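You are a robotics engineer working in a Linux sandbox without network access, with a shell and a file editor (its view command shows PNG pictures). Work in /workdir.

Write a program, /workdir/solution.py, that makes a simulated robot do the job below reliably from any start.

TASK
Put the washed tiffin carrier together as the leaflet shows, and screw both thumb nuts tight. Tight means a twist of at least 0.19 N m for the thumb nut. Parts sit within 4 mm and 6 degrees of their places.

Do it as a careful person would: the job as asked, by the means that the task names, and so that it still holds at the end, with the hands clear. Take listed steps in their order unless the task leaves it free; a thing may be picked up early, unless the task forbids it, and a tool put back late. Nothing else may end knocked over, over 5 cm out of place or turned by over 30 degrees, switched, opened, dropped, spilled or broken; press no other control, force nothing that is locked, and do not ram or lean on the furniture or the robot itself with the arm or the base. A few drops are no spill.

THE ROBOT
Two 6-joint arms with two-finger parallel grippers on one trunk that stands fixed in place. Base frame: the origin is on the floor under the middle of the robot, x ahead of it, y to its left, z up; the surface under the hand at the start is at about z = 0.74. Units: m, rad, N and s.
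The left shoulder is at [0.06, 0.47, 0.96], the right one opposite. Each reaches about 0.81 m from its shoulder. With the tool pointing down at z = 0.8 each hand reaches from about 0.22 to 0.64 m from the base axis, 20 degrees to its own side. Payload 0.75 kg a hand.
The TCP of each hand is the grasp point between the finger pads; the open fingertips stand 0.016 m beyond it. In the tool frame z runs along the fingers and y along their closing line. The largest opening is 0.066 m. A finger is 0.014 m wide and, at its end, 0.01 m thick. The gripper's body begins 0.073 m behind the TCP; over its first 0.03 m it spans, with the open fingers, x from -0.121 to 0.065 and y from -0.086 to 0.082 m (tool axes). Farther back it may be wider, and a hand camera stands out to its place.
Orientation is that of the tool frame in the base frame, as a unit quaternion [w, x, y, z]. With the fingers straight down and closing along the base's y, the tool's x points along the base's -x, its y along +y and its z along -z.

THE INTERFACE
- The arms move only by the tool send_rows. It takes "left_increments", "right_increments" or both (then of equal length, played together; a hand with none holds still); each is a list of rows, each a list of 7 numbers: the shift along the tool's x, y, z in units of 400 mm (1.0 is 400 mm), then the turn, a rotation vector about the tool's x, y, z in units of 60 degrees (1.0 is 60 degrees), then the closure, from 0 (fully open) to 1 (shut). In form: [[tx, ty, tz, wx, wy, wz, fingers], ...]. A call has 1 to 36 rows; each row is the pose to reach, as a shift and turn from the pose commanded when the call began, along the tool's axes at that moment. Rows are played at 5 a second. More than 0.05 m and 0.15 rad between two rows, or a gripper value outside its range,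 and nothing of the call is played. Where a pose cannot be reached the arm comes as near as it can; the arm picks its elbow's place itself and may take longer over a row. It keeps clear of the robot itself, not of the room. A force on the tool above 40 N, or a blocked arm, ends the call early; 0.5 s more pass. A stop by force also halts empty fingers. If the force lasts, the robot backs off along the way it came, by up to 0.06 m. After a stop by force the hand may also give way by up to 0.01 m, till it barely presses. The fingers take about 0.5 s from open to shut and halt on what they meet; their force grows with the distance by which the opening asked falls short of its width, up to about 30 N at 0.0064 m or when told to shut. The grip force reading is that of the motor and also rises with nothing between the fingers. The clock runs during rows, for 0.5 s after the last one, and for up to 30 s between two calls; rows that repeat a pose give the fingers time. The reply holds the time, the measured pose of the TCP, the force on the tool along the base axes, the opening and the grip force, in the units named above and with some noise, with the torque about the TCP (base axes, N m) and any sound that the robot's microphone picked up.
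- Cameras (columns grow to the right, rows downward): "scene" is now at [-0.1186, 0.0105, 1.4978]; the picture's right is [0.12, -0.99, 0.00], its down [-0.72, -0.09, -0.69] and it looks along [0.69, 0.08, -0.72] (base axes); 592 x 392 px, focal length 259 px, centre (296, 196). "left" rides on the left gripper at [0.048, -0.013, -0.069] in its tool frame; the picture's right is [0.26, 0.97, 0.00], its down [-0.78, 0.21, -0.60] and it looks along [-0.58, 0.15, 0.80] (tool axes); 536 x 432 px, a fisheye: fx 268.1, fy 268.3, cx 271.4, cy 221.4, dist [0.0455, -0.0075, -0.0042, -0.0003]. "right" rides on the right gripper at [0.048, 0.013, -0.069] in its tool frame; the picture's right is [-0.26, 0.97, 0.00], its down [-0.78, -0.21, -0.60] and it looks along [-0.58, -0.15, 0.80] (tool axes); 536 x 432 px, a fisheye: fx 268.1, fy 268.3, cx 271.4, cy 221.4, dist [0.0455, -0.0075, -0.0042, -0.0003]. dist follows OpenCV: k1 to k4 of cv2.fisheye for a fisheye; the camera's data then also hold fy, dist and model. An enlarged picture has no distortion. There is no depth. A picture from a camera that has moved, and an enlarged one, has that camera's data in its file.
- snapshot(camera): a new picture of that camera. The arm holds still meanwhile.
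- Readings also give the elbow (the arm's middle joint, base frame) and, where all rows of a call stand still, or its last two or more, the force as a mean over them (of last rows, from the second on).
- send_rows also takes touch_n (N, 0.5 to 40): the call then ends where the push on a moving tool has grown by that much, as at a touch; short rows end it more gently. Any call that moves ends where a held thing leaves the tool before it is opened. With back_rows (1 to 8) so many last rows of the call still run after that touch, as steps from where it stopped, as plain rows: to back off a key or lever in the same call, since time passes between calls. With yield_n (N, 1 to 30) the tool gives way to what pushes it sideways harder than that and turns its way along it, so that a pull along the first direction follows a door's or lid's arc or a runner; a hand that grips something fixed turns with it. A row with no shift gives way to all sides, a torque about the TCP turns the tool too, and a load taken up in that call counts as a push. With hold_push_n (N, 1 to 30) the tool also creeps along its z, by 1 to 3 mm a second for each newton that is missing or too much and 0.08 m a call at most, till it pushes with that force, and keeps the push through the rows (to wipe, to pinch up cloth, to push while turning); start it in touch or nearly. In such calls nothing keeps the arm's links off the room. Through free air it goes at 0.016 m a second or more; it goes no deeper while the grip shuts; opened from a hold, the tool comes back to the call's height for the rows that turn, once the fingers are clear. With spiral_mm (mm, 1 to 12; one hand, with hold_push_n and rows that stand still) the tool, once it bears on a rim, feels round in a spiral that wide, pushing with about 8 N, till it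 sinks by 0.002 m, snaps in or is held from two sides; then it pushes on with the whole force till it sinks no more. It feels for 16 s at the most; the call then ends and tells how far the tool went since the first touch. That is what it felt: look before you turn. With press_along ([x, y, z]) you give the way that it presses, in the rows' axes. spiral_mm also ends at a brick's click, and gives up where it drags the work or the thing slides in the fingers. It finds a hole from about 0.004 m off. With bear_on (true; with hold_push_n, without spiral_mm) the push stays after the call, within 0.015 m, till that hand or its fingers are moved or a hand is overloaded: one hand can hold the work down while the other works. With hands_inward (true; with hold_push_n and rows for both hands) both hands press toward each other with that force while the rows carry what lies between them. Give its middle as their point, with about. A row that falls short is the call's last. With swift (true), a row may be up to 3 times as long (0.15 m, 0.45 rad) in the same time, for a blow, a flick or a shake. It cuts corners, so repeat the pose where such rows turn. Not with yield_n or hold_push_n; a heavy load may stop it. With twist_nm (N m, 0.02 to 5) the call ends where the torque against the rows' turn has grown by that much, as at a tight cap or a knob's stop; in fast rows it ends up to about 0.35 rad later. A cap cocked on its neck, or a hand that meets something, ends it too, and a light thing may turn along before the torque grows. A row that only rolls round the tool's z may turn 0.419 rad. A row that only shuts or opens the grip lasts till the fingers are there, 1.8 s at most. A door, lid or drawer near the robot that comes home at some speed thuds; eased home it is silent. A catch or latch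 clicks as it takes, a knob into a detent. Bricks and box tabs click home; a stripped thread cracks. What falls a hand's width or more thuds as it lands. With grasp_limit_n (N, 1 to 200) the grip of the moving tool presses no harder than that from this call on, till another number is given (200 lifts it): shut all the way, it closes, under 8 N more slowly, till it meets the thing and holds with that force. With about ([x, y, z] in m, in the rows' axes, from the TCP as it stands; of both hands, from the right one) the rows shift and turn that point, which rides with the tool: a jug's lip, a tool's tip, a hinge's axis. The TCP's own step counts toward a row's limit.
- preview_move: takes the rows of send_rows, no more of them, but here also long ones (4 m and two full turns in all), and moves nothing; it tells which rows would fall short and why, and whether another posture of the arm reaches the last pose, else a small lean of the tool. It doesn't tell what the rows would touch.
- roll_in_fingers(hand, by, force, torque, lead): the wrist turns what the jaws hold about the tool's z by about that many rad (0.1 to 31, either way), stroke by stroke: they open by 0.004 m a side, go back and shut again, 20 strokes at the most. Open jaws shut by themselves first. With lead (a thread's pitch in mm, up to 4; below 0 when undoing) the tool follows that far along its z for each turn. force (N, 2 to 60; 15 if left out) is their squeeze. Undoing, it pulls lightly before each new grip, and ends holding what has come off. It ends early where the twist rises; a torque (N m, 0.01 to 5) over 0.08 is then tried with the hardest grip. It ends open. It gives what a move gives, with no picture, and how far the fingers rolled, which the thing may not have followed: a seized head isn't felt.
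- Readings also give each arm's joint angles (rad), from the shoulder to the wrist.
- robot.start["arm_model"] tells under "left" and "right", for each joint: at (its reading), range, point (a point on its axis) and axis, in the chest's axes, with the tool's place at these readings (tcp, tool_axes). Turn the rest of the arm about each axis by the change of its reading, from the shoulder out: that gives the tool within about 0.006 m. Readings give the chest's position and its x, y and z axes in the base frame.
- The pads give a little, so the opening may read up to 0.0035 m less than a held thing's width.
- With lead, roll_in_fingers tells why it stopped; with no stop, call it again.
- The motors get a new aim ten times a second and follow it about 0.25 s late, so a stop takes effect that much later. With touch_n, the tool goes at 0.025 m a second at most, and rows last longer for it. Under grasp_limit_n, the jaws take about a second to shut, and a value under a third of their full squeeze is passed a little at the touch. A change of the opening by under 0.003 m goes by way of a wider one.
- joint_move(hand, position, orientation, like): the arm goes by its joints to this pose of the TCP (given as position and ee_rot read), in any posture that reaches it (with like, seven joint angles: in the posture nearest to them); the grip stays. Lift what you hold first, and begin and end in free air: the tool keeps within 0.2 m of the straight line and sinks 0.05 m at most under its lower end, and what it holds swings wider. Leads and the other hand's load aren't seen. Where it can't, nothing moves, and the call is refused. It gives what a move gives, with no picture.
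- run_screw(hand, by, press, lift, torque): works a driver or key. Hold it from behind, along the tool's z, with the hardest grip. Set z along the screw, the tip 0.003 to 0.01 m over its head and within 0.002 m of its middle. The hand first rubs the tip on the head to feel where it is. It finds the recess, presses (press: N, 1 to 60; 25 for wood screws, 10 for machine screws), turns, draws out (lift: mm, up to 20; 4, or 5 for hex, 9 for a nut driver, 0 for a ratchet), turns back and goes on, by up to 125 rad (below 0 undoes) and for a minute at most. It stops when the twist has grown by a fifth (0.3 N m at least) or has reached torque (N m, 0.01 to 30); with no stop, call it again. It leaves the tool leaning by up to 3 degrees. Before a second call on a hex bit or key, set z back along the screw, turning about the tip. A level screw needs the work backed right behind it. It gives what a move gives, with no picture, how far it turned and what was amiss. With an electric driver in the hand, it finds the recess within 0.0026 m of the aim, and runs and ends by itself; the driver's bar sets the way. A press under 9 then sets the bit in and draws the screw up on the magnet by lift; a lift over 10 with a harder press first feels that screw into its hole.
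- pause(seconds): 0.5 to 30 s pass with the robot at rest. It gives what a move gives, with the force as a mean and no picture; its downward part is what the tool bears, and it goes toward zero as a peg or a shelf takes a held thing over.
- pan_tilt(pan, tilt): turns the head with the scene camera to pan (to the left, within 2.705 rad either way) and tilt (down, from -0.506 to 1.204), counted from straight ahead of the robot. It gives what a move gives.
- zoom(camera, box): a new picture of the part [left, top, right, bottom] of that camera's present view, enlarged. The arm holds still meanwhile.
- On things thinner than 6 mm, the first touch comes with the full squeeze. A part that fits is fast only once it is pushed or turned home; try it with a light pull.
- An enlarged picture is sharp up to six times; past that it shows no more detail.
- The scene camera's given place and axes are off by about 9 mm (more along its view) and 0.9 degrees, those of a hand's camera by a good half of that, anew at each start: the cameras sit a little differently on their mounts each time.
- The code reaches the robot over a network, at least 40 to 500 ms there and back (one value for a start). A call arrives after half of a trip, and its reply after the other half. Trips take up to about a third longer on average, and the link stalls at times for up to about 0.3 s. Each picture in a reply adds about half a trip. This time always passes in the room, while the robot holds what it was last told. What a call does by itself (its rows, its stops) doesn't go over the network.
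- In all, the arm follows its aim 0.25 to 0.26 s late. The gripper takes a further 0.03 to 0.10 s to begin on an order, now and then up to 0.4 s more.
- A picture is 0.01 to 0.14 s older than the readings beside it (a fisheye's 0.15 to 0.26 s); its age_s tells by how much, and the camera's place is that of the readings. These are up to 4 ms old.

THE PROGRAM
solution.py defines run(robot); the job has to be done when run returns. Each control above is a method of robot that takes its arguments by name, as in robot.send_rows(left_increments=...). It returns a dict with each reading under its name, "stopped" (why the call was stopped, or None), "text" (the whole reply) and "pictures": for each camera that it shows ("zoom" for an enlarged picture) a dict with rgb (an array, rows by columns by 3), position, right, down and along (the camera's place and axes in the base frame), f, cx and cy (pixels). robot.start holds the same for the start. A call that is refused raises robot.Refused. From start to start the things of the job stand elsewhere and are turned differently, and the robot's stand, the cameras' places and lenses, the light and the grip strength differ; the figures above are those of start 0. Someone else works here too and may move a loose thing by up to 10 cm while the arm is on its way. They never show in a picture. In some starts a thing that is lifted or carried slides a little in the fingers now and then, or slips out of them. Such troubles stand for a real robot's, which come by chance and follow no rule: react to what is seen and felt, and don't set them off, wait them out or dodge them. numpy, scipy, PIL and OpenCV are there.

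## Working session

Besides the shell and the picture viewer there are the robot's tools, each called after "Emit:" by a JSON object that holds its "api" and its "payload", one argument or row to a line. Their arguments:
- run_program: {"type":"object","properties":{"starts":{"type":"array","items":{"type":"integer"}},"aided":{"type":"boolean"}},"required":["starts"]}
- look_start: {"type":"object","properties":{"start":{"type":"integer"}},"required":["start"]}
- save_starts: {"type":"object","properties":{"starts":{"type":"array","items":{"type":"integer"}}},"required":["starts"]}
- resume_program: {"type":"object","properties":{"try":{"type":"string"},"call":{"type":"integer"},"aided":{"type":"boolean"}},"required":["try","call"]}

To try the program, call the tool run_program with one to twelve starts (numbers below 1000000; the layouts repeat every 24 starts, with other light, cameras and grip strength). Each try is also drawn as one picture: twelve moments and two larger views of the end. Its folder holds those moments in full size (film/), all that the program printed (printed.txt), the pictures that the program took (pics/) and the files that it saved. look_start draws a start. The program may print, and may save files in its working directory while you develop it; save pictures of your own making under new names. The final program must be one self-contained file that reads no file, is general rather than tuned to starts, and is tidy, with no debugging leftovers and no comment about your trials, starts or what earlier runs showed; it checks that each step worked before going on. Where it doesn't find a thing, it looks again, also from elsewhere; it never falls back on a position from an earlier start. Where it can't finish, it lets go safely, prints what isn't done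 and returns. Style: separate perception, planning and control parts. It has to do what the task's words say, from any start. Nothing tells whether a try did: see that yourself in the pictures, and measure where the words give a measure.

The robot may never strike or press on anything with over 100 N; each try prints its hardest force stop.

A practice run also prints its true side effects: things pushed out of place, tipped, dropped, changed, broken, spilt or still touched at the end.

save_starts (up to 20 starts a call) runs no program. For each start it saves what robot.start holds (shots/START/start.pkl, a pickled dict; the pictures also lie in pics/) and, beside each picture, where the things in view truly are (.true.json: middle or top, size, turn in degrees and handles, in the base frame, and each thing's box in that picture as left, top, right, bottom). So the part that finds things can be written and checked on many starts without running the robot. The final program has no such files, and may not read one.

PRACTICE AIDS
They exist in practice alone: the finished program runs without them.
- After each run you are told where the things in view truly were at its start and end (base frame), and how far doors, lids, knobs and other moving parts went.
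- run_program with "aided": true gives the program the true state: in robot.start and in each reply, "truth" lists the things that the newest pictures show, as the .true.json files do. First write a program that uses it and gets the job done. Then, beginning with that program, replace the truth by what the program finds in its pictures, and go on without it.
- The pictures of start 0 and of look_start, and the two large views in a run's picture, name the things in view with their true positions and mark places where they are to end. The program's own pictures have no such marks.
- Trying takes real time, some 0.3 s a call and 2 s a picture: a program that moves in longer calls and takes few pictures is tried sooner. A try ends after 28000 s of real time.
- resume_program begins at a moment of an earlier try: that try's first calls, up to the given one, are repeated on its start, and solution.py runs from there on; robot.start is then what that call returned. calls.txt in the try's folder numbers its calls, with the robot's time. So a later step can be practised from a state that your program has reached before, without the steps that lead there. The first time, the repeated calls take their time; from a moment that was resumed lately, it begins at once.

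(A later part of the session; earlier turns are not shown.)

```bash
cd /workdir/dev; cat p3_parts.py p6_scene.py
```

```text
from p2_vision import *  #DEV

# ======================================================================================
# Perception 2: the shapes of the carrier's parts, of the furniture and of the hands.
# A part's frame lies in the middle of its underside, with x through its two holes.
# ======================================================================================

ROD_X, ROD_TOP, BASE_TOP = 74.1 * MM, 181 * MM, 5 * MM
RIM_TOP, LUG_LOW, LUG_TOP, TIN_PITCH = 54.3 * MM, 40 * MM, 43.9 * MM, 50 * MM
LID_TOP, KNOB_TOP = 9 * MM, 32 * MM
FOOT_TOP, BAR_Z = 3 * MM, 61.7 * MM
NUT_TOP, NUT_MIDDLE, NUT_RADIUS, NUT_GRIP = 17 * MM, 11.5 * MM, 12.7 * MM, 23 * MM
THREAD_START, THREAD_PITCH = 175 * MM, 1 * MM
BOARD_SIZE = np.array([0.36, 0.66, 0.01])
TABLE_TOP, TRUNK_FRONT, TRUNK_TOP = 0.74, 0.15, 0.89
LEAFLET_FACE = np.array([(-0.0965, 0.21, 0.009), (-0.0965, -0.21, 0.009), (0.056, -0.21, 0.265), (0.056, 0.21, 0.265)])
FINGER_TIP, WIDEST = 17 * MM, 66 * MM


def mm(*values):
    return np.array(values, float) * MM


def base_shape():
    shape = Shape()
    shape.circle(EZ * BASE_TOP, 63.9 * MM)
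    shape.cylinder((0, 0), 63.4 * MM, 0, 4.7 * MM)
    return shape


def frame_shape():
    shape = base_shape()
    for k in (1, -1):
        rod = EX * k * ROD_X
        shape.path([mm(k * 64, 11, 5), mm(k * 84, 11, 5), mm(k * 84, -11, 5), mm(k * 64, -11, 5)])
        shape.limb(rod + mm(0, 0, 8), rod + mm(0, 0, 164), 2.65 * MM)
        shape.limb(rod + mm(0, 0, 166), rod + mm(0, 0, 180), 3.0 * MM, weight=3)
        shape.circle(rod + EZ * ROD_TOP, 2.3 * MM, weight=2)
        shape.cylinder(rod[:2], 2.4 * MM, 0, ROD_TOP - 0.5 * MM)
        shape.box(mm(k * 64, -10.6, 0), mm(k * 83.6, 10.6, 4.6))
    return shape


def lugs_shape():
    shape = Shape()
    for k in (1, -1):
        lug = EX * k * ROD_X
        for face in (lug + EZ * LUG_LOW, lug + EZ * LUG_TOP):
            shape.circle(face, 4.5 * MM, weight=3)
            shape.circle(face, 9 * MM, weight=3, arc=np.arccos(k) + np.array([-2.4, 2.4]))
        shape.cylinder(lug[:2], 8.6 * MM, LUG_LOW + 0.4 * MM, LUG_TOP - 0.4 * MM, bore=4.9 * MM)
    return shape


def tin_shape():
    shape = lugs_shape()
    shape.circle(EZ * RIM_TOP, 57.05 * MM, shade=-1)
    shape.circle(EZ * RIM_TOP, 60.85 * MM, shade=1, weight=0.5)
    shape.limb(mm(0, 0, 8), mm(0, 0, 40), 60.25 * MM)
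    for z in (19.3, 25.3):
        for k in (1, -1):
            shape.circle(mm(0, 0, z - 1.3 * k), 60.25 * MM, shade=k, weight=0.5, side=EZ)
    shape.cylinder((0, 0), 58.8 * MM, 3 * MM, 53.5 * MM, lid=False)
    return shape


def lid_shape():
    shape = Shape()
    shape.circle(EZ * LID_TOP, 61 * MM, shade=-1)
    for z in (18, 30.3):
        shape.circle(mm(0, 0, z), 11.85 * MM, shade=CONTOUR, weight=2)
    shape.limb(mm(0, 0, 18), mm(0, 0, 30), 11.85 * MM, shade=1, weight=2)
    shape.cylinder((0, 0), 11.4 * MM, LID_TOP, 30 * MM)
    shape.cylinder((0, 0), 60.5 * MM, 5.5 * MM, LID_TOP - 0.4 * MM)
    return shape


def handle_shape():
    shape = Shape()
    for k in (1, -1):
        shape.path([mm(k * 38, 13, 3), mm(k * 86, 13, 3), mm(k * 86, -13, 3), mm(k * 38, -13, 3)])
        shape.circle(EX * k * ROD_X + EZ * FOOT_TOP, 4.05 * MM, weight=2)
        shape.path([mm(k * 36.5, 13, 4), mm(k * 36.5, 13, 72), mm(k * 36.5, -13, 72), mm(k * 36.5, -13, 4)], weight=0.6)
        shape.path([mm(k * 34.2, 13, 4), mm(k * 34.2, 13, 72), mm(k * 34.2, -13, 72), mm(k * 34.2, -13, 4)], weight=0.6)
        shape.box(mm(k * 34.5, -12.7, 0), mm(k * 36.2, 12.7, 71.7))
        shape.box(mm(k * 36.2, -12.7, 0), mm(k * 85.7, 12.7, 2.7))
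    shape.limb(mm(-33, 0, 0) + EZ * BAR_Z, mm(33, 0, 0) + EZ * BAR_Z, 7.7 * MM, shade=1, weight=2)
    shape.hull([mm(x, 7.3 * np.cos(a), 7.3 * np.sin(a)) + EZ * BAR_Z for x in (34, -34) for a in np.arange(12) * 30 * DEG])
    return shape


def nut_shape():
    shape = Shape(spacing=0.6 * MM, mesh=4 * MM)
    for z in (5.5, 16.7):
        shape.circle(mm(0, 0, z), NUT_RADIUS, shade=CONTOUR)
    shape.limb(mm(0, 0, 6), mm(0, 0, 16), NUT_RADIUS + 0.2 * MM, shade=1)
    shape.circle(EZ * NUT_TOP, 3.3 * MM, weight=3)
    shape.circle(mm(0, 0, 0), 3.3 * MM)
    shape.circle(mm(0, 0, 0.2), 7.5 * MM, shade=CONTOUR)
    shape.limb(mm(0, 0, 0.5), mm(0, 0, 5), 7.5 * MM, shade=1)
    shape.cylinder((0, 0), 12.2 * MM, 5.8 * MM, 16.6 * MM)
    shape.cylinder((0, 0), 7.1 * MM, 0.4 * MM, 5.8 * MM)
    return shape


def board_shape():
    """The board's frame lies in the middle of its top."""
    shape = Shape(spacing=3 * MM, mesh=0.1)
    shape.path([BOARD_SIZE * (x, y, 0) / 2 for x, y in ((1, 1), (-1, 1), (-1, -1), (1, -1), (1, 1))])
    shape.box(BOARD_SIZE * (-0.49, -0.49, -1), BOARD_SIZE * (0.49, 0.49, -0.1))
    return shape


def leaflet_shape():
    shape = Shape(spacing=3 * MM, mesh=20 * MM)
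    middle = LEAFLET_FACE.mean(0)
    for a, b in zip(LEAFLET_FACE, np.roll(LEAFLET_FACE, 1, 0)):
        shape.line(a, b, side=unit(middle - (a + b) / 2), shade=1)
    inset = LEAFLET_FACE * (1, 0.99, 0.99) + mm(2, 0, 0)
    shape.hull(np.r_[inset, [mm(x, y, 0) for x in (-94, 96) for y in (208, -208)]])
    return shape


def trunk_shape():
    shape = Shape(spacing=3 * MM, mesh=20 * MM)
    shape.line((TRUNK_FRONT, -0.35, TRUNK_TOP), (TRUNK_FRONT, 0.35, TRUNK_TOP))
    shape.box((0.08, -0.56, 0.72), (TRUNK_FRONT, 0.56, TRUNK_TOP))
    return shape


class Kind:
    """A sort of part. Its rests are the poses in which it lies still on a level spot at the origin,
    each with the turn after which it looks the same again (0 if it is round). It is sought by its mark."""

    def __init__(self, name, mass, shape, *rests, mark=None):
        self.name, self.mass, self.shape, self.rests, self.mark = name, mass, shape, rests, mark or shape
        self.round = not rests[0][1]

    def stances(self, step, spin=False):
        """The rests at all the turns that look different; with spin, a round rest is turned too."""
        return np.concatenate([about_z(np.arange(0, (period or (2 * np.pi if spin else step)) - 1e-6, step)) @ rest
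                               for rest, period in self.rests])


def on_side(angle, height, shift):
    return pose((0, shift, height), rot(EX * angle))


FRAME = Kind("frame", 0.35, frame_shape(), (pose(), np.pi), mark=base_shape())
TIN = Kind("tin", 0.12, tin_shape(), (pose(), np.pi))
LUGS = lugs_shape()
LID = Kind("lid", 0.06, lid_shape(), (pose(), 0))
HANDLE = Kind("handle", 0.06, handle_shape(), (pose(), np.pi), (on_side(90 * DEG, 13 * MM, 30 * MM), 2 * np.pi))
NUT = Kind("nut", 0.01, nut_shape(), (pose(), 0), (on_side(45 * DEG, 5.3 * MM, 8 * MM), 2 * np.pi),
           (on_side(90 * DEG, NUT_RADIUS, 11 * MM), 2 * np.pi))


@lru_cache(None)
def finger_edges(opening_mm):
    """The fingers' outline as the camera on the same hand sees it."""
    shape = Shape()
    tip_out, tip_in, root_out, root_in = mm(6.35, 2, 17.15), mm(-3.4, -0.1, 17.15), mm(14.4, 19.75, -23), mm(-25.2, 6, -43)
    for k in (1, -1):
        on = lambda p: (p + mm(0, opening_mm / 2, 0)) * (1, k, 1)
        shape.line(on(tip_out), on(0.1 * tip_out + 0.9 * root_out), side=k * EY, shade=1)
        shape.line(on(tip_in), on(root_in), side=-k * EY, shade=1)
        shape.line(on(tip_out * (1, 0, 1)), on(tip_in), side=-k * EY, shade=1)
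    return shape


@lru_cache(None)
def hand_shape(opening_mm, side, camera=True):
    """The gripper in the tool frame; side is +1 for the left hand and -1 for the right one."""
    shape = Shape(mesh=12 * MM)
    finger = [(7, -0.5, 18), (-4.5, -0.5, 18), (7, 3, 18), (-4.5, 3, 18), (17, 22, -28), (-20, 22, -28),
              (-31, 4, -55), (-31, 30, -55), (22, 4, -50), (22, 28, -50), (-31, 4, -74), (-31, 30, -74), (18, 30, -74)]
    for k in (1, -1):
        shape.hull([mm(x, k * (y + opening_mm / 2), z) for x, y, z in finger])
    shape.box(mm(-36, -86, -100), mm(26, 86, -73))
    shape.box(mm(-40, -38, -150), mm(34, 38, -100))
    shape.box(mm(-121, -22, -140), mm(-36, 22, -73))
    shape.box(mm(-26, -34, -225), mm(26, 34, -150))
    if camera:
        shape.box(mm(26, -13 * side - 15, -100), mm(66, -13 * side + 15, -64))
    return shape


def link_shape():
    """The upper arm or the forearm, along z from the elbow."""
    shape = Shape(mesh=25 * MM)
    shape.cylinder((0, 0), 0.042, -0.03, 0.32)
    return shape


LINK = link_shape()
from p3_parts import *  #DEV
from contextlib import contextmanager
from itertools import permutations

# ======================================================================================
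# Perception 3: what lies where. The scene camera, set level by the board, gives the frame
# in which everything is placed.
# ======================================================================================

STRAY = 0.11        # how far from the board, or from where it was put, a part is first sought


class Part(Node):
    """One part of the carrier; its pose is None until it has been found."""

    def __init__(self, kind):
        super().__init__(None, kind.shape)
        self.kind, self.name, self.colour = kind, kind.name, None
        self.seat, self.seated = None, False        # its place in the frame's axes, and whether it is there
        self.origin = None                          # where on the table it was last picked up
        self.held_out = []                          # whether a nut stood up to the full twist, each time it was turned

    def lose(self):
        """Forgets where the part is."""
        self.pose, self.seated, self.held_out = None, False, []

    def belief(self, shift, turn):
        """As spread; a round part keeps its turn about its own axis, which no picture shows."""
        spin = np.r_[0, 0, 0, self.pose[:3, 2]] * self.kind.round / (0.1 * DEG)
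        return spread(shift, turn) + np.outer(spin, spin)


class Scene:
    def __init__(self):
        self.trunk = Node(pose(), trunk_shape())
        self.board, self.leaflet = Node(None, board_shape()), Node(None, leaflet_shape())
        self.frame, self.lid, self.handle = Part(FRAME), Part(LID), Part(HANDLE)
        self.tins, self.nuts = [Part(TIN) for _ in range(3)], [Part(NUT) for _ in range(2)]
        self.parts = [*self.tins, self.lid, self.frame, self.handle, *self.nuts]
        self.side_margin = STRAY        # how far beside the board parts are sought

    def solids(self, *left_out):
        return [node for node in (self.trunk, self.leaflet, *self.parts) if node.pose is not None and node not in left_out]

    def board_margin(self, points):
        """How far inside the board's rim the points lie."""
        return (BOARD_SIZE[:2] / 2 - np.abs(apply(inverse(self.board.pose), points)[..., :2])).min(-1)

    def table_margin(self, points):
        """How far inside that part of the table the points lie which is sure to be there, going by the board."""
        return (BOARD_SIZE[:2] / 2 + (0, 0.2) - np.abs(apply(inverse(self.board.pose), points)[..., :2])).min(-1)

    def level(self, points, margin=0.0):
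        """The height of the board or the table under the points."""
        return TABLE_TOP + BOARD_SIZE[2] * (self.board_margin(points) > -margin)

    def headroom(self, points):
        """How far the points stay above the board and the table."""
        return (points[..., 2] - self.level(points, 2 * MM)).min(-1)

    def set_order(self, tins):
        """Gives each part its seat, with the tins in this order from the bottom up."""
        self.tins = tins
        for layer, part in enumerate([*tins, self.lid]):
            part.seat = pose(EZ * (BASE_TOP + layer * TIN_PITCH))
        self.handle.seat = shifted(self.lid.seat, EZ * 10 * MM)

    def sequence(self):
        return [*self.tins, self.lid, self.handle, *self.nuts]

    @contextmanager
    def foreseen(self, station, part):
        """For a while sets the scene as it will be at the part's turn, with the frame at the station."""
        present, sequence = {other: other.pose for other in self.parts}, self.sequence()
        self.frame.pose = station
        for earlier in sequence[:sequence.index(part)]:
            if earlier.kind is not NUT:
                earlier.pose = station @ earlier.seat
        try:
            yield
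        finally:
            for other, place in present.items():
                other.pose = place

    def work_area(self):
        reach = BOARD_SIZE[:2] / 2 + (STRAY, self.side_margin)
        return np.maximum(self.board.pose[:2, 3] - reach, (TRUNK_FRONT, -1)), self.board.pose[:2, 3] + reach

    def follow_frame(self):
        """Puts the seated parts where the frame now stands."""
        for part in self.parts:
            if part.seated:
                part.pose = self.frame.pose @ part.seat

    def on_lid(self, part):
        """Whether the part is a nut that lies on top of the stack, off the rods."""
        if part.kind is not NUT or not self.lid.seated or not self.over_frame(part.pose):
            return False
        x, y, _ = apply(inverse(self.frame.pose), part.pose[:3, 3])
        return np.hypot(abs(x) - ROD_X, y) > 6 * MM

    def propped(self, part):
        """Whether the part may be propped on the board's rim or on the handle's foot."""
        margins = self.board_margin(apply(part.pose, part.shape.skin))
        on_rim = margins.min() < 4 * MM and margins.max() > -4 * MM and self.board_margin(part.pose[:3, 3]) < 0.015
        return on_rim or self.on_lid(part)

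    def resting_belief(self, part, shift=0.02):
        rise, tilt = (5 * MM, 0.5 * BOARD_SIZE[2] / part.shape.radius) if self.propped(part) else (1 * MM, 0)
        return part.belief((shift, shift, rise), np.array([1, 1, 20]) * DEG + tilt)

    def off_seat(self, part):
        """How far the part is from its seat, in the frame's axes, apart from turns that leave it the same."""
        off = inverse(self.frame.pose @ part.seat) @ part.pose
        return off[:3, 3], max(tilt_of(off), 0 if part.kind.round else abs(wrap(yaw_of(off), np.pi)))

    def over_frame(self, place):
        if self.frame.pose is None:
            return False
        x, y, z = apply(inverse(self.frame.pose), place[:3, 3])
        return np.hypot(x, y) < ROD_X + 0.01 and z > BASE_TOP / 2

    def sits_right(self, part):
        shift, turn = self.off_seat(part)
        return norm(shift) < 3.5 * MM and turn < (12 if part.kind is NUT else 4) * DEG

    def overlaps(self, part):
        """Whether the part, as placed, would run through something else."""
        middle = apply(part.pose, part.shape.skin.mean(0))
        return any(clearance(part, other) < -3 * MM or
                   (isinstance(other, Part) and norm((other.pose[:3, 3] - middle)[:2]) < 0.6 * other.shape.radius
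                    and other.kind in (TIN, LID, NUT))
                   for other in self.solids(part))


def seat_play(part):
    """How firmly a seated part keeps its place in the frame."""
    return spread(mm(0.4, 0.4, 2) if part.kind is NUT else 1.2 * MM, np.array([1.5, 1.5, 1]) * DEG)


def clearance(a, b):
    """The gap between two things, or some lower bound of it if they are far apart."""
    far = norm(a.pose[:3, 3] - b.pose[:3, 3]) - a.shape.radius - b.shape.radius
    return far if far > 0.03 else a.shape.distance(apply(inverse(a.pose) @ b.pose, b.shape.skin))


SLACK = 2       # pixels by which an edge may be off in a coarse search


def spots_between(low, high, step):
    counts = np.ceil((np.array(high) - low) / step).astype(int)
    x, y = (low[k] + (np.arange(counts[k]) + 0.5) / counts[k] * (high[k] - low[k]) for k in (0, 1))
    return grid(x, y, 0, 0, 0, 0)[:, :3]


def sweep(view, shape, stances, spots, cell, slack):
    """Slides the shape's outline round each spot in each stance; returns (score, stance, spot), the best first."""
    found, middle = [], shape.skin.mean(0)
    for spot in spots:
        if not view.busy(spot, 0.55 * cell + shape.radius, slack):
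            continue
        offsets = grid(*[span(0.55 * cell, slack / view.scale(spot))] * 2, 0, 0, 0, 0)[:, :3]
        centre = spot + EZ * middle[2]
        shifts = view.project(centre + offsets) - view.project(centre)
        for stance in stances:
            thing = Node(shifted(stance, spot), shape)
            outline = Outline(view, thing, (), gap=view.scale(spot) * min(shape.radius / 8, 0.02), margin=-60)
            if len(outline) > 12:
                scores = outline.slid(shifts, slack)
                found.append((scores.max(), stance, spot + offsets[scores.argmax()]))
    return sorted(found, key=lambda entry: -entry[0])


def support(views, thing, screens):
    """The share of the thing's outlines that the pictures bear out, and how much of them there is to see."""
    outlines = [Outline(view, thing, screens) for view in views]
    seen = sum(len(outline) for outline in outlines)
    return sum(outline.support() * len(outline) for outline in outlines) / max(seen, 1), seen


def clear_support(views, thing, screens):
    """The share of the outlines that is borne out, counted the less the more of the thing is hidden."""
    fit, seen = support(views, thing, screens)
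    return fit * min(1.0, seen / (0.6 * support(views, thing, ())[1] + 1))


def lug_support(views, tin, screens):
    """As support, for a tin's lugs alone."""
    return support(views, Node(tin.pose, LUGS), [tin, *screens])


def lugs_agree(views, tin, screens):
    fit, seen = lug_support(views, tin, screens)
    return fit > 0.55 or seen < 40


def turn_to_lugs(views, tin, screens):
    """Turns a tin about its axis to where the pictures show its lugs, trying anew at each turn what is hidden."""
    found = []
    for tin.pose in tin.pose @ about_z(np.arange(0, 180, 15) * DEG):
        lugs = Node(tin.pose, LUGS)
        best_step(views, [lugs], lugs, grid(span(2 * MM, 2 * MM), span(2 * MM, 2 * MM), 0, 0, 0, span(8 * DEG, DEG)), 2, [tin, *screens])
        tin.pose = lugs.pose
        fit, seen = lug_support(views, tin, screens)
        found.append(((fit - 0.4) * np.sqrt(seen), tin.pose))
    print('   lugs', [round(f, 1) for f, _ in found])  #DEV
    tin.pose = max(found, key=lambda entry: entry[0])[1]


def in_sight(view, thing, screens):
    """Whether most of what the thing would show lies in the picture and is not hidden."""
    return len(Outline(view, thing, screens)) > 0.7 * len(Outline(view, thing, (), margin=-1000))


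def best_fit(views, thing, starts, belief, screens, reaches=(8, 4, 2)):
    """Fits the thing from each of the starts, with the belief that belief(thing) gives; it stays where it fits best."""
    fits = []
    for start in starts:
        thing.pose = start
        adjust(views, [thing], {thing: belief(thing)}, screens, reaches)
        fits.append((support(views, thing, screens)[0], thing.pose))
    thing.pose = max(fits, key=lambda entry: entry[0])[1]


def refit(views, part, belief, screens):
    """Searches round the pose of a part that may have slid or turned, and moves it only if that fits better."""
    starts = [part.pose]
    likeliest_step(views, [part], part, np.linalg.inv(belief), screens)
    starts.append(part.pose)
    if part.kind is TIN:
        part.pose = starts[0]
        best_step(views, [part], part, np.outer(span(8 * DEG, 0.5 * DEG), np.r_[0, 0, 0, part.pose[:3, 2]]), 3, screens)
        starts[0] = part.pose
    for rod in (ROD_X, -ROD_X) if part.kind is FRAME else ():       # it may swing about the rod by which it is held
        part.pose = starts[0]
        swung = part.pose @ pose(EX * rod) @ about_z(span(90 * DEG, DEG)) @ pose(-EX * rod)
        best_step(views, [part], part, difference(swung, part.pose), 4, screens)
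        starts.append(part.pose)
    best_fit(views, part, starts, lambda _: belief, screens, (6, 2))


def nut_attitudes(scene, view, nut):
    """The poses in which a nut may lie and still show in the same place."""
    middle = EZ * 10 * MM
    stances, pixel = NUT.stances(45 * DEG), view.project(apply(nut.pose, middle))
    level, lowest = (scene.lid.pose[2, 3] + LID_TOP,) * 2 if scene.on_lid(nut) else (scene.level(nut.pose[:3, 3]), TABLE_TOP)
    heights = stances[:, 2] @ np.r_[middle, 1] + level
    if scene.propped(nut):
        leans = grid((20 * DEG, 65 * DEG), 0, np.arange(8) * 45 * DEG, 0, 0, 0)[:, :3]
        stances = np.r_[stances, pose(rotation=rot(leans * EZ) @ rot(leans * EX))]
        heights = np.r_[heights, np.full(len(leans), lowest + 18 * MM)]
    return [pose(view.on_level(pixel, height) - stance[:3, :3] @ middle, stance[:3, :3]) for stance, height in zip(stances, heights)]


def plain_attitude(scene, view, nut):
    """A nut's pose, stood upright on the board or the table if it nearly is, and otherwise spun so that its x axis is level."""
    axis, middle = nut.pose[:3, 2], EZ * NUT_MIDDLE
    if tilt_of(nut.pose) > 11 * DEG:
        return pose(nut.pose[:3, 3], axes_from(cross(axis, unit(cross(EZ, axis))), axis))
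    if scene.on_lid(nut):
        return pose(nut.pose[:3, 3])
    standing_on = lambda height: view.on_level(view.project(apply(nut.pose, middle)), height + NUT_MIDDLE) - middle
    return pose(standing_on(scene.level(standing_on(TABLE_TOP + BOARD_SIZE[2]), 7 * MM)))


def settle(scene, views, part, screens):
    """Fits a part that is known within a centimetre or so; returns how well it fits."""
    scale = min(view.scale(part.pose[:3, 3]) for view in views)
    if part.kind in (TIN, FRAME):
        adjust(views, [part], {part: spread((0.01, 0.01, 1e-4), 1e-3)}, screens, reaches=(8 * MM * scale, 3 * MM * scale))
    if part.kind is TIN:
        turn_to_lugs(views, part, screens)
    if part.kind is FRAME:
        best_step(views, [part], part, grid(span(2 * MM, 2 * MM), span(2 * MM, 2 * MM), 0, 0, 0, span(90 * DEG, DEG)), 2, screens)
    turns = span(9 * DEG, 1.5 * DEG) if part.kind is HANDLE else 0
    best_step(views, [part], part, grid(span(9 * MM, 1.5 * MM), span(9 * MM, 1.5 * MM), 0, 0, 0, turns), 2, screens)
    starts = [part.pose] + (nut_attitudes(scene, views[0], part) if part.kind is NUT and scale > 1500 else [])
    best_fit(views, part, starts, scene.resting_belief, screens, (max(5, 2.5 * MM * scale), 3, 2))
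    fit = clear_support(views, part, screens)
    if part.kind is NUT:
        part.pose = plain_attitude(scene, views[0], part)
    return fit


def likely_places(scene, view, kind, area, screens, count):
    """Up to count poses, the best first, in which the picture may show a part of this kind."""
    cell = min(0.1, 0.25 * (view.eye[2] - TABLE_TOP))
    spots = spots_between(*area, cell)
    spots[:, 2] = scene.level(spots)
    stances = kind.stances(12 * DEG if kind is HANDLE else 45 * DEG if kind is NUT else np.pi)
    found, tried, fits = sweep(view, kind.mark, stances, spots, cell, SLACK), [], []
    for score, stance, spot in found:
        if score < max(0.3, 0.5 * found[0][0]) or len(fits) == count:
            break
        if any(norm(spot - other) < 0.02 and (kind is NUT or abs(tilt - tilt_of(stance)) < 0.1) for other, tilt in tried):
            continue
        tried.append((spot, tilt_of(stance)))
        part = Part(kind)
        part.pose = shifted(stance, view.on_level(view.project(spot), scene.level(spot)))
        if not scene.overlaps(part):
            fits.append((settle(scene, [view], part, screens), part.pose))
    print('   likely', kind.name, [(round(f, 2), round(tilt_of(p) / DEG)) for f, p in fits])  #DEV
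    return [place for fit, place in sorted(fits, key=lambda entry: -entry[0]) if fit > 0.4]


def rough_board(view):
    """The board's pose, from where the colour that prevails in front of the robot is densest."""
    step, top = 0.01, TABLE_TOP + BOARD_SIZE[2]
    points = np.stack([*np.mgrid[0.05:0.95:step, -0.7:0.7:step], np.full((90, 140), top)], -1)
    tints = chroma(view.colours(view.project(points)))
    central = tints[(np.abs(points[..., :2] - (0.45, -0.04)) < (0.1, 0.2)).all(-1)]
    alike = np.abs(tints - np.median(central.real) - 1j * np.median(central.imag)) < 0.1
    density = cv2.blur(alike.astype(np.float32), tuple(int(n) for n in BOARD_SIZE[1::-1] / step))
    return pose(points[density > 0.99 * density.max()].mean(0))


def place_trunk(view, trunk):
    """Fits the robot's trunk to the nearest long edge that runs across the picture."""
    steps = grid(span(0.04, MM), 0, 0, 0, 0, span(2 * DEG, 0.25 * DEG))
    scores = Outline(view, trunk, ()).scores(inverse(view.camera.pose) @ nudged(pose(), steps), 0)
    if scores.max() > 0.35:
        trunk.pose = nudged(pose(), steps[np.argmax(np.minimum(scores, 0.35) - steps[:, 0])])
        adjust([view], [trunk], {trunk: spread((0.01, 1e-4, 1e-4), (1e-4, 1e-4, 0.03))}, reaches=(3, 2))


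def wall_colour(view, tin, screens):
    """The colour of the tin's outside."""
    facing = np.arctan2(*(view.eye - tin.pose[:3, 3])[1::-1])
    points = np.array([tin.pose[:3, 3] + 61 * MM * heading(facing + turn) + EZ * height
                       for turn in span(1.1, 0.05) for height in mm(12, 30, 35, 40)])
    return np.median(view.colours(view.project(points[~hidden_by(screens, view.eye, points)])), axis=0)


def chroma(colours):
    """Colours as complex numbers: the angle is the hue and the length the saturation."""
    return colours @ np.exp(2j * np.pi / 3 * np.arange(3)) / (colours.max(-1) + 5)


def hue_gap(part, other):
    return 0.0 if part.colour is None else abs(np.angle(chroma(part.colour) / chroma(other.colour)))


def stacking_order(view, leaflet, tins):
    """The tins from the bottom up, by which colour is drawn right above which on the leaflet."""
    low_left, low_right, _, high_left = apply(leaflet.pose, LEAFLET_FACE)
    up, across = np.mgrid[0.02:0.98:300j, 0.02:0.98:420j][..., None]
    colours = view.colours(view.project(low_left + up * (high_left - low_left) + across * (low_right - low_left)))
    white_balance = 200 / np.median(colours, axis=(0, 1))
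    drawn, real = chroma(colours * white_balance), chroma(np.array([tin.colour for tin in tins]) * white_balance)
    misses = np.abs(np.angle(drawn[..., None] / real))
    vivid = (np.abs(drawn) > 0.17) & (misses.min(-1) < 35 * DEG)
    patches = [cv2.erode((vivid & (misses.argmin(-1) == k)).astype(np.uint8), np.ones((2, 5))) for k in range(len(tins))]
    above = lambda low, high: sum(int((patches[low][:-rise] & patches[high][rise:]).sum()) for rise in range(2, 10))
    votes = {order: min(above(*pair) for pair in zip(order, order[1:])) for order in permutations(range(len(tins)))}
    best, second = sorted(votes, key=votes.get, reverse=True)[:2]
    print('votes', votes[best], votes[second])  #DEV
    return [tins[k] for k in best] if votes[best] > 2 * votes[second] + 20 else None
```

```bash
cd /workdir/dev; cat p7_eyes.py
```

```text
from p5_arm import *  #DEV
from p6_scene import *  #DEV

# ======================================================================================
# Perception 4: taking pictures, and keeping the scene and the arms' true places up to date.
# ======================================================================================

import devtools as DEV  #DEV
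GOOD_FIT = 0.58         # the least support of a part that is there
FINEST = 2400           # pixels per metre beyond which flutes and chamfers show that the shapes leave out


class Eyes:
    def __init__(self, link, scene, arms):
        self.link, self.scene, self.arms = link, scene, arms
        self.whole = None

    def _with_arms(self, view, *left_out):
        view.screens = view.screens + [node for arm in self.arms if arm not in left_out for node in arm.solids()]
        return view

    def _snapshot(self, name, camera=None):
        return View(self.link.call("snapshot", camera=name)["pictures"][name], camera, name)

    def face_table(self, pan):
        self.link.call("pan_tilt", pan=pan, tilt=0.85)
        self.whole = self._snapshot("scene")

    def _zoom(self, camera, box):
        return self.link.call("zoom", camera=camera, box=[float(edge) for edge in box])["pictures"]["zoom"]

    def close_up(self, things, wide=None, finest=np.inf):
        """An enlarged picture of the things, from the head or from the hand that took the wide picture.

        It is shrunk again where it would show more pixels per metre than finest.
        """
        wide = wide or self.whole
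        pixels = wide.project(np.concatenate([apply(thing.pose, thing.shape.skin) for thing in things]))
        half = wide.size / 2 * np.clip(((np.ptp(pixels, axis=0) * 1.1 + 14) / wide.size).max(), 1 / 6 if wide is self.whole else 1 / 3, 1)
        middle = np.clip((pixels.min(0) + pixels.max(0)) / 2, half, wide.size - half)
        picture = self._zoom(wide.name, np.r_[middle - half, middle + half])
        view = View(shrunk(picture, finest * norm(things[0].pose[:3, 3] - wide.eye) / picture["f"]), wide.camera)
        view.screens = wide.screens
        return self._with_arms(view) if wide is self.whole else view

    def overview(self):
        """Two enlarged pictures side by side, which together show the table."""
        width, height = self.whole.size / 3
        bottom = np.clip(self.whole.project(apply(self.scene.trunk.pose, (TRUNK_FRONT, 0, TRUNK_TOP)))[1] + 4, height, 3 * height)
        boxes = [np.array([left, bottom - height, left + width, bottom]) for left in (0.5 * width, 1.5 * width)]
        tiles = [self._zoom("scene", box) for box in boxes]
        gains = [self.whole.rgb[top:low, left:right].mean((0, 1)) / tile["rgb"].mean((0, 1))
                 for tile, (left, top, right, low) in zip(tiles, np.round(boxes).astype(int))]
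        joined = np.hstack([tile["rgb"] * gain for tile, gain in zip(tiles, gains)])
        return self._with_arms(View(dict(tiles[0], rgb=joined), self.whole.camera))

    def find_furniture(self, overview):
        """Finds the board, sets the scene camera level by it and by the parts on it, and finds the leaflet."""
        scene, board, leaflet = self.scene, self.scene.board, self.scene.leaflet
        large = [*scene.tins, scene.lid, scene.frame]
        board.pose = rough_board(self.whole)
        place_trunk(self.whole, scene.trunk)
        best_step([self.whole], [board], board, grid(*[span(0.03, 0.005)] * 2, 0, 0, 0, span(12 * DEG, DEG)), 2, [scene.trunk])
        self.level_camera(overview, [], (12, 8, 5, 3, 2))
        self.search(overview, large, scene.work_area())
        self.level_camera(overview, [part for part in large if part.pose is not None and scene.board_margin(part.pose[:3, 3]) > 0.02],
                          (8, 5, 3, 2))
        spots = spots_between((0.6, -0.5), (1.0, 0.5), 0.1) + EZ * TABLE_TOP
        stances = about_z(span(12 * DEG, 3 * DEG))
        leaflet.pose = shifted(*sweep(self.whole, leaflet.shape, stances, spots, 0.1, 2)[0][1:])
        adjust([self.whole], [leaflet], {leaflet: spread((0.05, 0.05, MM), (0.003, 0.003, 0.1))}, reaches=(5, 3, 2))
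        return min(support([overview], board, scene.solids())[0], support([self.whole], leaflet, [])[0])

    def level_camera(self, view, parts, reaches):
        """Moves the scene camera till the board, and these parts on it, lie flat at the board's height."""
        things, trunk = [self.scene.board, *parts], self.scene.trunk
        beliefs = {thing: spread((0.05, 0.05, 1e-4), (1e-4, 1e-4, 0.1)) for thing in things}
        flat = {thing: upright(*thing.pose[:2, 3], TABLE_TOP + BOARD_SIZE[2], yaw_of(thing.pose)) for thing in things}
        fringe = Rider(view.camera, inverse(view.camera.pose) @ shifted(trunk.pose, EX * 5 * MM), trunk.shape)
        adjust([view], things, {**beliefs, view.camera: spread(0.009, DEG)}, [fringe], reaches, {**flat, view.camera: view.given})
        place_trunk(self.whole, trunk)

    def search(self, view, parts, area):
        """Looks for the parts in one picture, and checks each likely place in a close-up."""
        scene, wide = self.scene, view if view.name else None
        last_seen = {part: part.pose[:3, 3] for part in parts if part.pose is not None}
        for part in parts:
            part.pose = None
        for screen in scene.solids() + view.screens:
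            view.blank(screen, SLACK)
        for kind in dict.fromkeys(part.kind for part in parts):
            wanted, found = [part for part in parts if part.kind is kind], Part(kind)
            for found.pose in likely_places(scene, view, kind, area, scene.solids(), len(wanted) + 3):
                if not wanted or scene.overlaps(found):
                    continue
                near = self.close_up([found], wide, FINEST)
                fit = settle(scene, [near], found, scene.solids())
                print(f'  {kind.name} sweep 0.00 fit {fit:.2f}', found.pose[:3, 3].round(3), round(tilt_of(found.pose) / DEG))  #DEV
                DEV.show(near, [found], scene.solids(), 'found')  #DEV
                if fit > GOOD_FIT:
                    found.colour = wall_colour(near, found, scene.solids()) if kind is TIN else None
                    unmoved = [part for part in wanted if part in last_seen and norm(last_seen[part] - found.pose[:3, 3]) < 0.03]
                    part = min(unmoved or wanted, key=lambda part: hue_gap(part, found))
                    part.pose, part.colour = found.pose, found.colour if part.seat is None else part.colour
                    wanted.remove(part)
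                    view.blank(part, SLACK)

    def hand_view(self, arm):
        """A picture from the hand, with its camera placed as the arm believes."""
        view = self._snapshot(arm.name, Node(arm.pose @ arm.mount))
        own_hand = hand_shape(round(arm.opening / MM), arm.side, camera=False)
        view.screens.append(Rider(view.camera, inverse(arm.mount), own_hand))
        return self._with_arms(view, arm)

    def examine(self, arm, part):
        """Places a part as the hand before it sees it, seeking round about if need be; tells whether it was found."""
        spot = part.pose[:2, 3]
        found = self.observe([arm], [part])[0] > GOOD_FIT
        if part.kind is NUT:
            near = self.close_up([part], self.hand_view(arm), FINEST)
            fit = settle(self.scene, [near], part, self.scene.solids(part))
            DEV.log('nut', '%.2f' % fit, part.pose[:3, 3].round(3), part.pose[:3, 2].round(2)); DEV.truth('nut', near=part.pose); DEV.show(near, [part], [], 'nut')  #DEV
            found = fit > GOOD_FIT
        if not found:
            self.search(self.hand_view(arm), [part], (spot - 0.13, spot + 0.13))
        return part.pose is not None

    def find_stack(self, overview):
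        """Follows the frame, with the parts that sit in it, to where it now stands, and notes those that have gone."""
        scene = self.scene
        top = [part for part in [*scene.tins, scene.handle] if part.seated][-1]
        stack, known = [scene.frame] + [part for part in scene.parts if part.seated], scene.frame.pose
        for reach in (0.01, 0.13):
            spot = known[:3, 3]
            stances = nudged(pose(EZ * top.seat[2, 3], scene.frame.pose[:3, :3]), grid(0, 0, 0, 0, 0, span(6 * reach, 6 * DEG)))
            spots = spots_between(spot[:2] - reach, spot[:2] + reach, 0.1) + EZ * spot[2]
            for _, stance, spot in sweep(overview, top.shape, stances, spots, min(0.1, 2 * reach), SLACK)[:1]:
                scene.frame.pose = pose(spot, stance[:3, :3])
            scene.follow_frame()
            near, ties = self.close_up(stack), {part: Rider(scene.frame, part.seat, part.shape) for part in stack[1:]}
            adjust([near], stack, {scene.frame: scene.resting_belief(scene.frame), **{part: seat_play(part) for part in ties}},
                   scene.solids(), (12, 6, 3, 2), ties)
            fit = support([near], top, scene.solids())[0]
            DEV.show(near, stack, [], 'stack'); DEV.log('stack at', scene.frame.pose[:3, 3].round(3), '%.2f' % fit)  #DEV
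            if fit > GOOD_FIT:
                for nut in scene.nuts:
                    if nut.seated and in_sight(near, nut, scene.solids()) and support([near], nut, scene.solids())[0] < 0.45:
                        nut.lose()
                return scene.follow_frame()
            scene.frame.pose = known
        scene.follow_frame()
        for part in scene.sequence()[scene.sequence().index(top):]:
            part.lose()
        raise Trouble(f"the frame was not found with its {top.name} on it")

    def find_on_frame(self, part):
        """Looks whether the part has come to rest on the frame, in its seat or where it was last seen."""
        scene = self.scene
        starts = [scene.frame.pose @ part.seat] + [part.pose] * (part.pose is not None)
        near = self.close_up([Node(start, part.shape) for start in starts])
        if len(starts) > 1 and part.kind is not NUT:
            refit([near], part, part.belief(8 * MM, 6 * DEG), scene.solids(part))
            starts.append(part.pose)
        best_fit([near], part, starts, lambda part: part.belief(4 * MM, 5 * DEG), scene.solids(part), (12, 6, 3, 2))
        DEV.show(near, [part], scene.solids(part), 'onframe'); DEV.log('on frame', part.name, support([near], part, scene.solids(part)), scene.off_seat(part))  #DEV
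        screens = scene.solids(part)
        if clear_support([near], part, screens) > GOOD_FIT + 0.1:
            if part.kind is TIN and not lugs_agree([near], part, screens):
                turn_to_lugs([near], part, screens)
            part.seated = scene.sits_right(part)
        else:
            part.lose()

    def find_on_lid(self, nut):
        """Looks whether the nut has fallen on to the top of the stack."""
        scene, top = self.scene, apply(self.scene.lid.pose, EZ * LID_TOP)
        near, spots = self.close_up([scene.lid]), spots_between(top[:2] - 0.08, top[:2] + 0.08, 0.04) + EZ * top[2]
        is_dark = lambda: near.colours(near.project(apply(nut.pose, EZ[None] * NUT_MIDDLE))).mean() < 0.7 * near.rgb.mean()
        tried, fits = [], [(GOOD_FIT, None)]
        for _, stance, spot in sweep(near, NUT.mark, NUT.stances(45 * DEG), spots, 0.04, 2 * SLACK):
            nut.pose = shifted(stance, spot)
            if len(tried) < 4 and scene.on_lid(nut) and is_dark() and all(norm(spot - other) > 0.015 for other in tried):
                tried.append(spot)
                fit = settle(scene, [near], nut, scene.solids(nut))
                DEV.log('on lid', round(fit, 2), apply(inverse(scene.frame.pose), nut.pose[:3, 3]).round(3), round(tilt_of(nut.pose) / DEG), [round(clearance(other, nut) * 1000) for other in scene.solids(nut)]); DEV.show(near, [nut], scene.solids(nut), 'onlid')  #DEV
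                if scene.on_lid(nut) and is_dark() and all(clearance(other, nut) > -4 * MM for other in scene.solids(nut)):
                    fits.append((fit, nut.pose))
        nut.pose = max(fits, key=lambda entry: entry[0])[1]

    def find_mount(self, arm):
        """Finds where the hand's camera sits, from how it sees the fingers."""
        view = self._snapshot(arm.name, Node(arm.given_mount))
        fingers = Node(pose(), finger_edges(round(arm.opening / MM, 1)))
        best_step([view], [fingers], view.camera, grid(span(0.012, 0.002), span(0.012, 0.002), span(0.015, 0.003), 0, 0, 0), 3)
        adjust([view], [fingers], {view.camera: spread(0.005, 0.5 * DEG)}, reaches=(6, 3, 2), before={view.camera: arm.given_mount})
        arm.mount = view.camera.pose
        DEV.show(view, [fingers], [], 'mount')  #DEV
        DEV.log('mount', arm.name, DEV.fmt(difference(arm.mount, arm.given_mount)), support([view], fingers, [])[0])  #DEV
        return support([view], fingers, [])[0]

    def observe(self, arms, focus=(), head=False):
        """Fits the hands' cameras and the parts in focus to new pictures, and teaches the arms where they are.

        The parts in focus are left placed just as the first hand sees them. Returns how well each of them fits.
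        """
        DEV.dump('observe', arms=arms, focus=focus, head=head)  #DEV
        scene, carried = self.scene, [arm.held for arm in self.arms if arm.held]
        views = [self.hand_view(arm) for arm in arms]
        views += [self.close_up(focus[:1], view) for view in views[1:]] + ([self.close_up(focus)] if head else [])
        standing = [scene.board] + scene.solids(scene.trunk, *carried)
        before = {node: node.pose for node in standing + carried + [view.camera for view in views]}
        beliefs = {node: spread(mm(2, 2, 1), np.array([0.4, 0.4, 1]) * DEG) for node in standing}
        beliefs.update({part: scene.resting_belief(part, 5 * MM) for part in [scene.frame, *focus] if part in standing})
        for part in scene.parts:
            if part.seated:
                before[part], beliefs[part] = Rider(scene.frame, part.seat, part.shape), seat_play(part)
        for arm, view in zip(arms, views):
            to_camera = lever(view.eye - arm.pose[:3, 3])
            covariance = to_camera @ (2 * arm.error.covariance(arm.joints)) @ to_camera.T
            load = [Rider(view.camera, inverse(arm.mount) @ arm.in_hand, arm.held.shape)] if arm.held else []
            likeliest_step([view], standing, view.camera, covariance, [scene.trunk, *load])
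            beliefs[view.camera] = np.linalg.inv(covariance)
            for rider in load:
                before[arm.held], arm.held.pose = rider, rider.pose
        beliefs.update({part: part.belief(3 * MM, 4 * DEG) for part in carried})
        adjust(views, standing + carried, beliefs, [scene.trunk], (6, 3), before)
        for part in carried:
            refit(views, part, beliefs[part], scene.solids(part))
        covariances = adjust(views, standing + carried, beliefs, [scene.trunk], (3, 2)[not carried:], before)
        fits = [support(views, part, scene.solids(part))[0] * (part.kind is not TIN or lugs_agree(views, part, scene.solids(part)))
                for part in focus]
        for view in views: DEV.show(view, standing + carried, [scene.trunk], 'obs')  #DEV
        for arm, view in zip(arms, views):
            seen = [support([view], node, scene.solids(node)) for node in standing]
            borne_out = sum(fit * count for fit, count in seen)
            tool = view.camera.pose @ inverse(arm.mount)
            DEV.log('obs', arm.name, 'surprise', DEV.fmt(difference(tool, arm.pose)), 'fit %.2f of %d' % (borne_out / (1 + sum(c for _, c in seen)), sum(c for _, c in seen)), np.round(fits, 2))  #DEV
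            if borne_out > 0.45 * sum(count for _, count in seen) + 20:
                to_tool = lever(tool[:3, 3] - view.eye)
                noise = to_tool @ covariances[view.camera] @ to_tool.T + np.linalg.inv(spread(0.5 * MM, 0.15 * DEG))
                arm.error.learn(arm.joints, difference(tool, arm.reading), noise)
        as_seen = arms[0].pose @ arms[0].mount @ inverse(views[0].camera.pose) if not carried else pose()
        seen = [part for part, fit in zip(focus, fits) if fit > GOOD_FIT]
        seen += [scene.frame] * any(part.seated for part in seen)
        for node in sorted(standing, key=lambda node: isinstance(before[node], Rider)):
            expected = before[node]
            node.pose = as_seen @ node.pose if node in seen else expected.pose if isinstance(expected, Rider) else expected
        for arm in self.arms:
            arm.hold(arm.held)
        return fits
```

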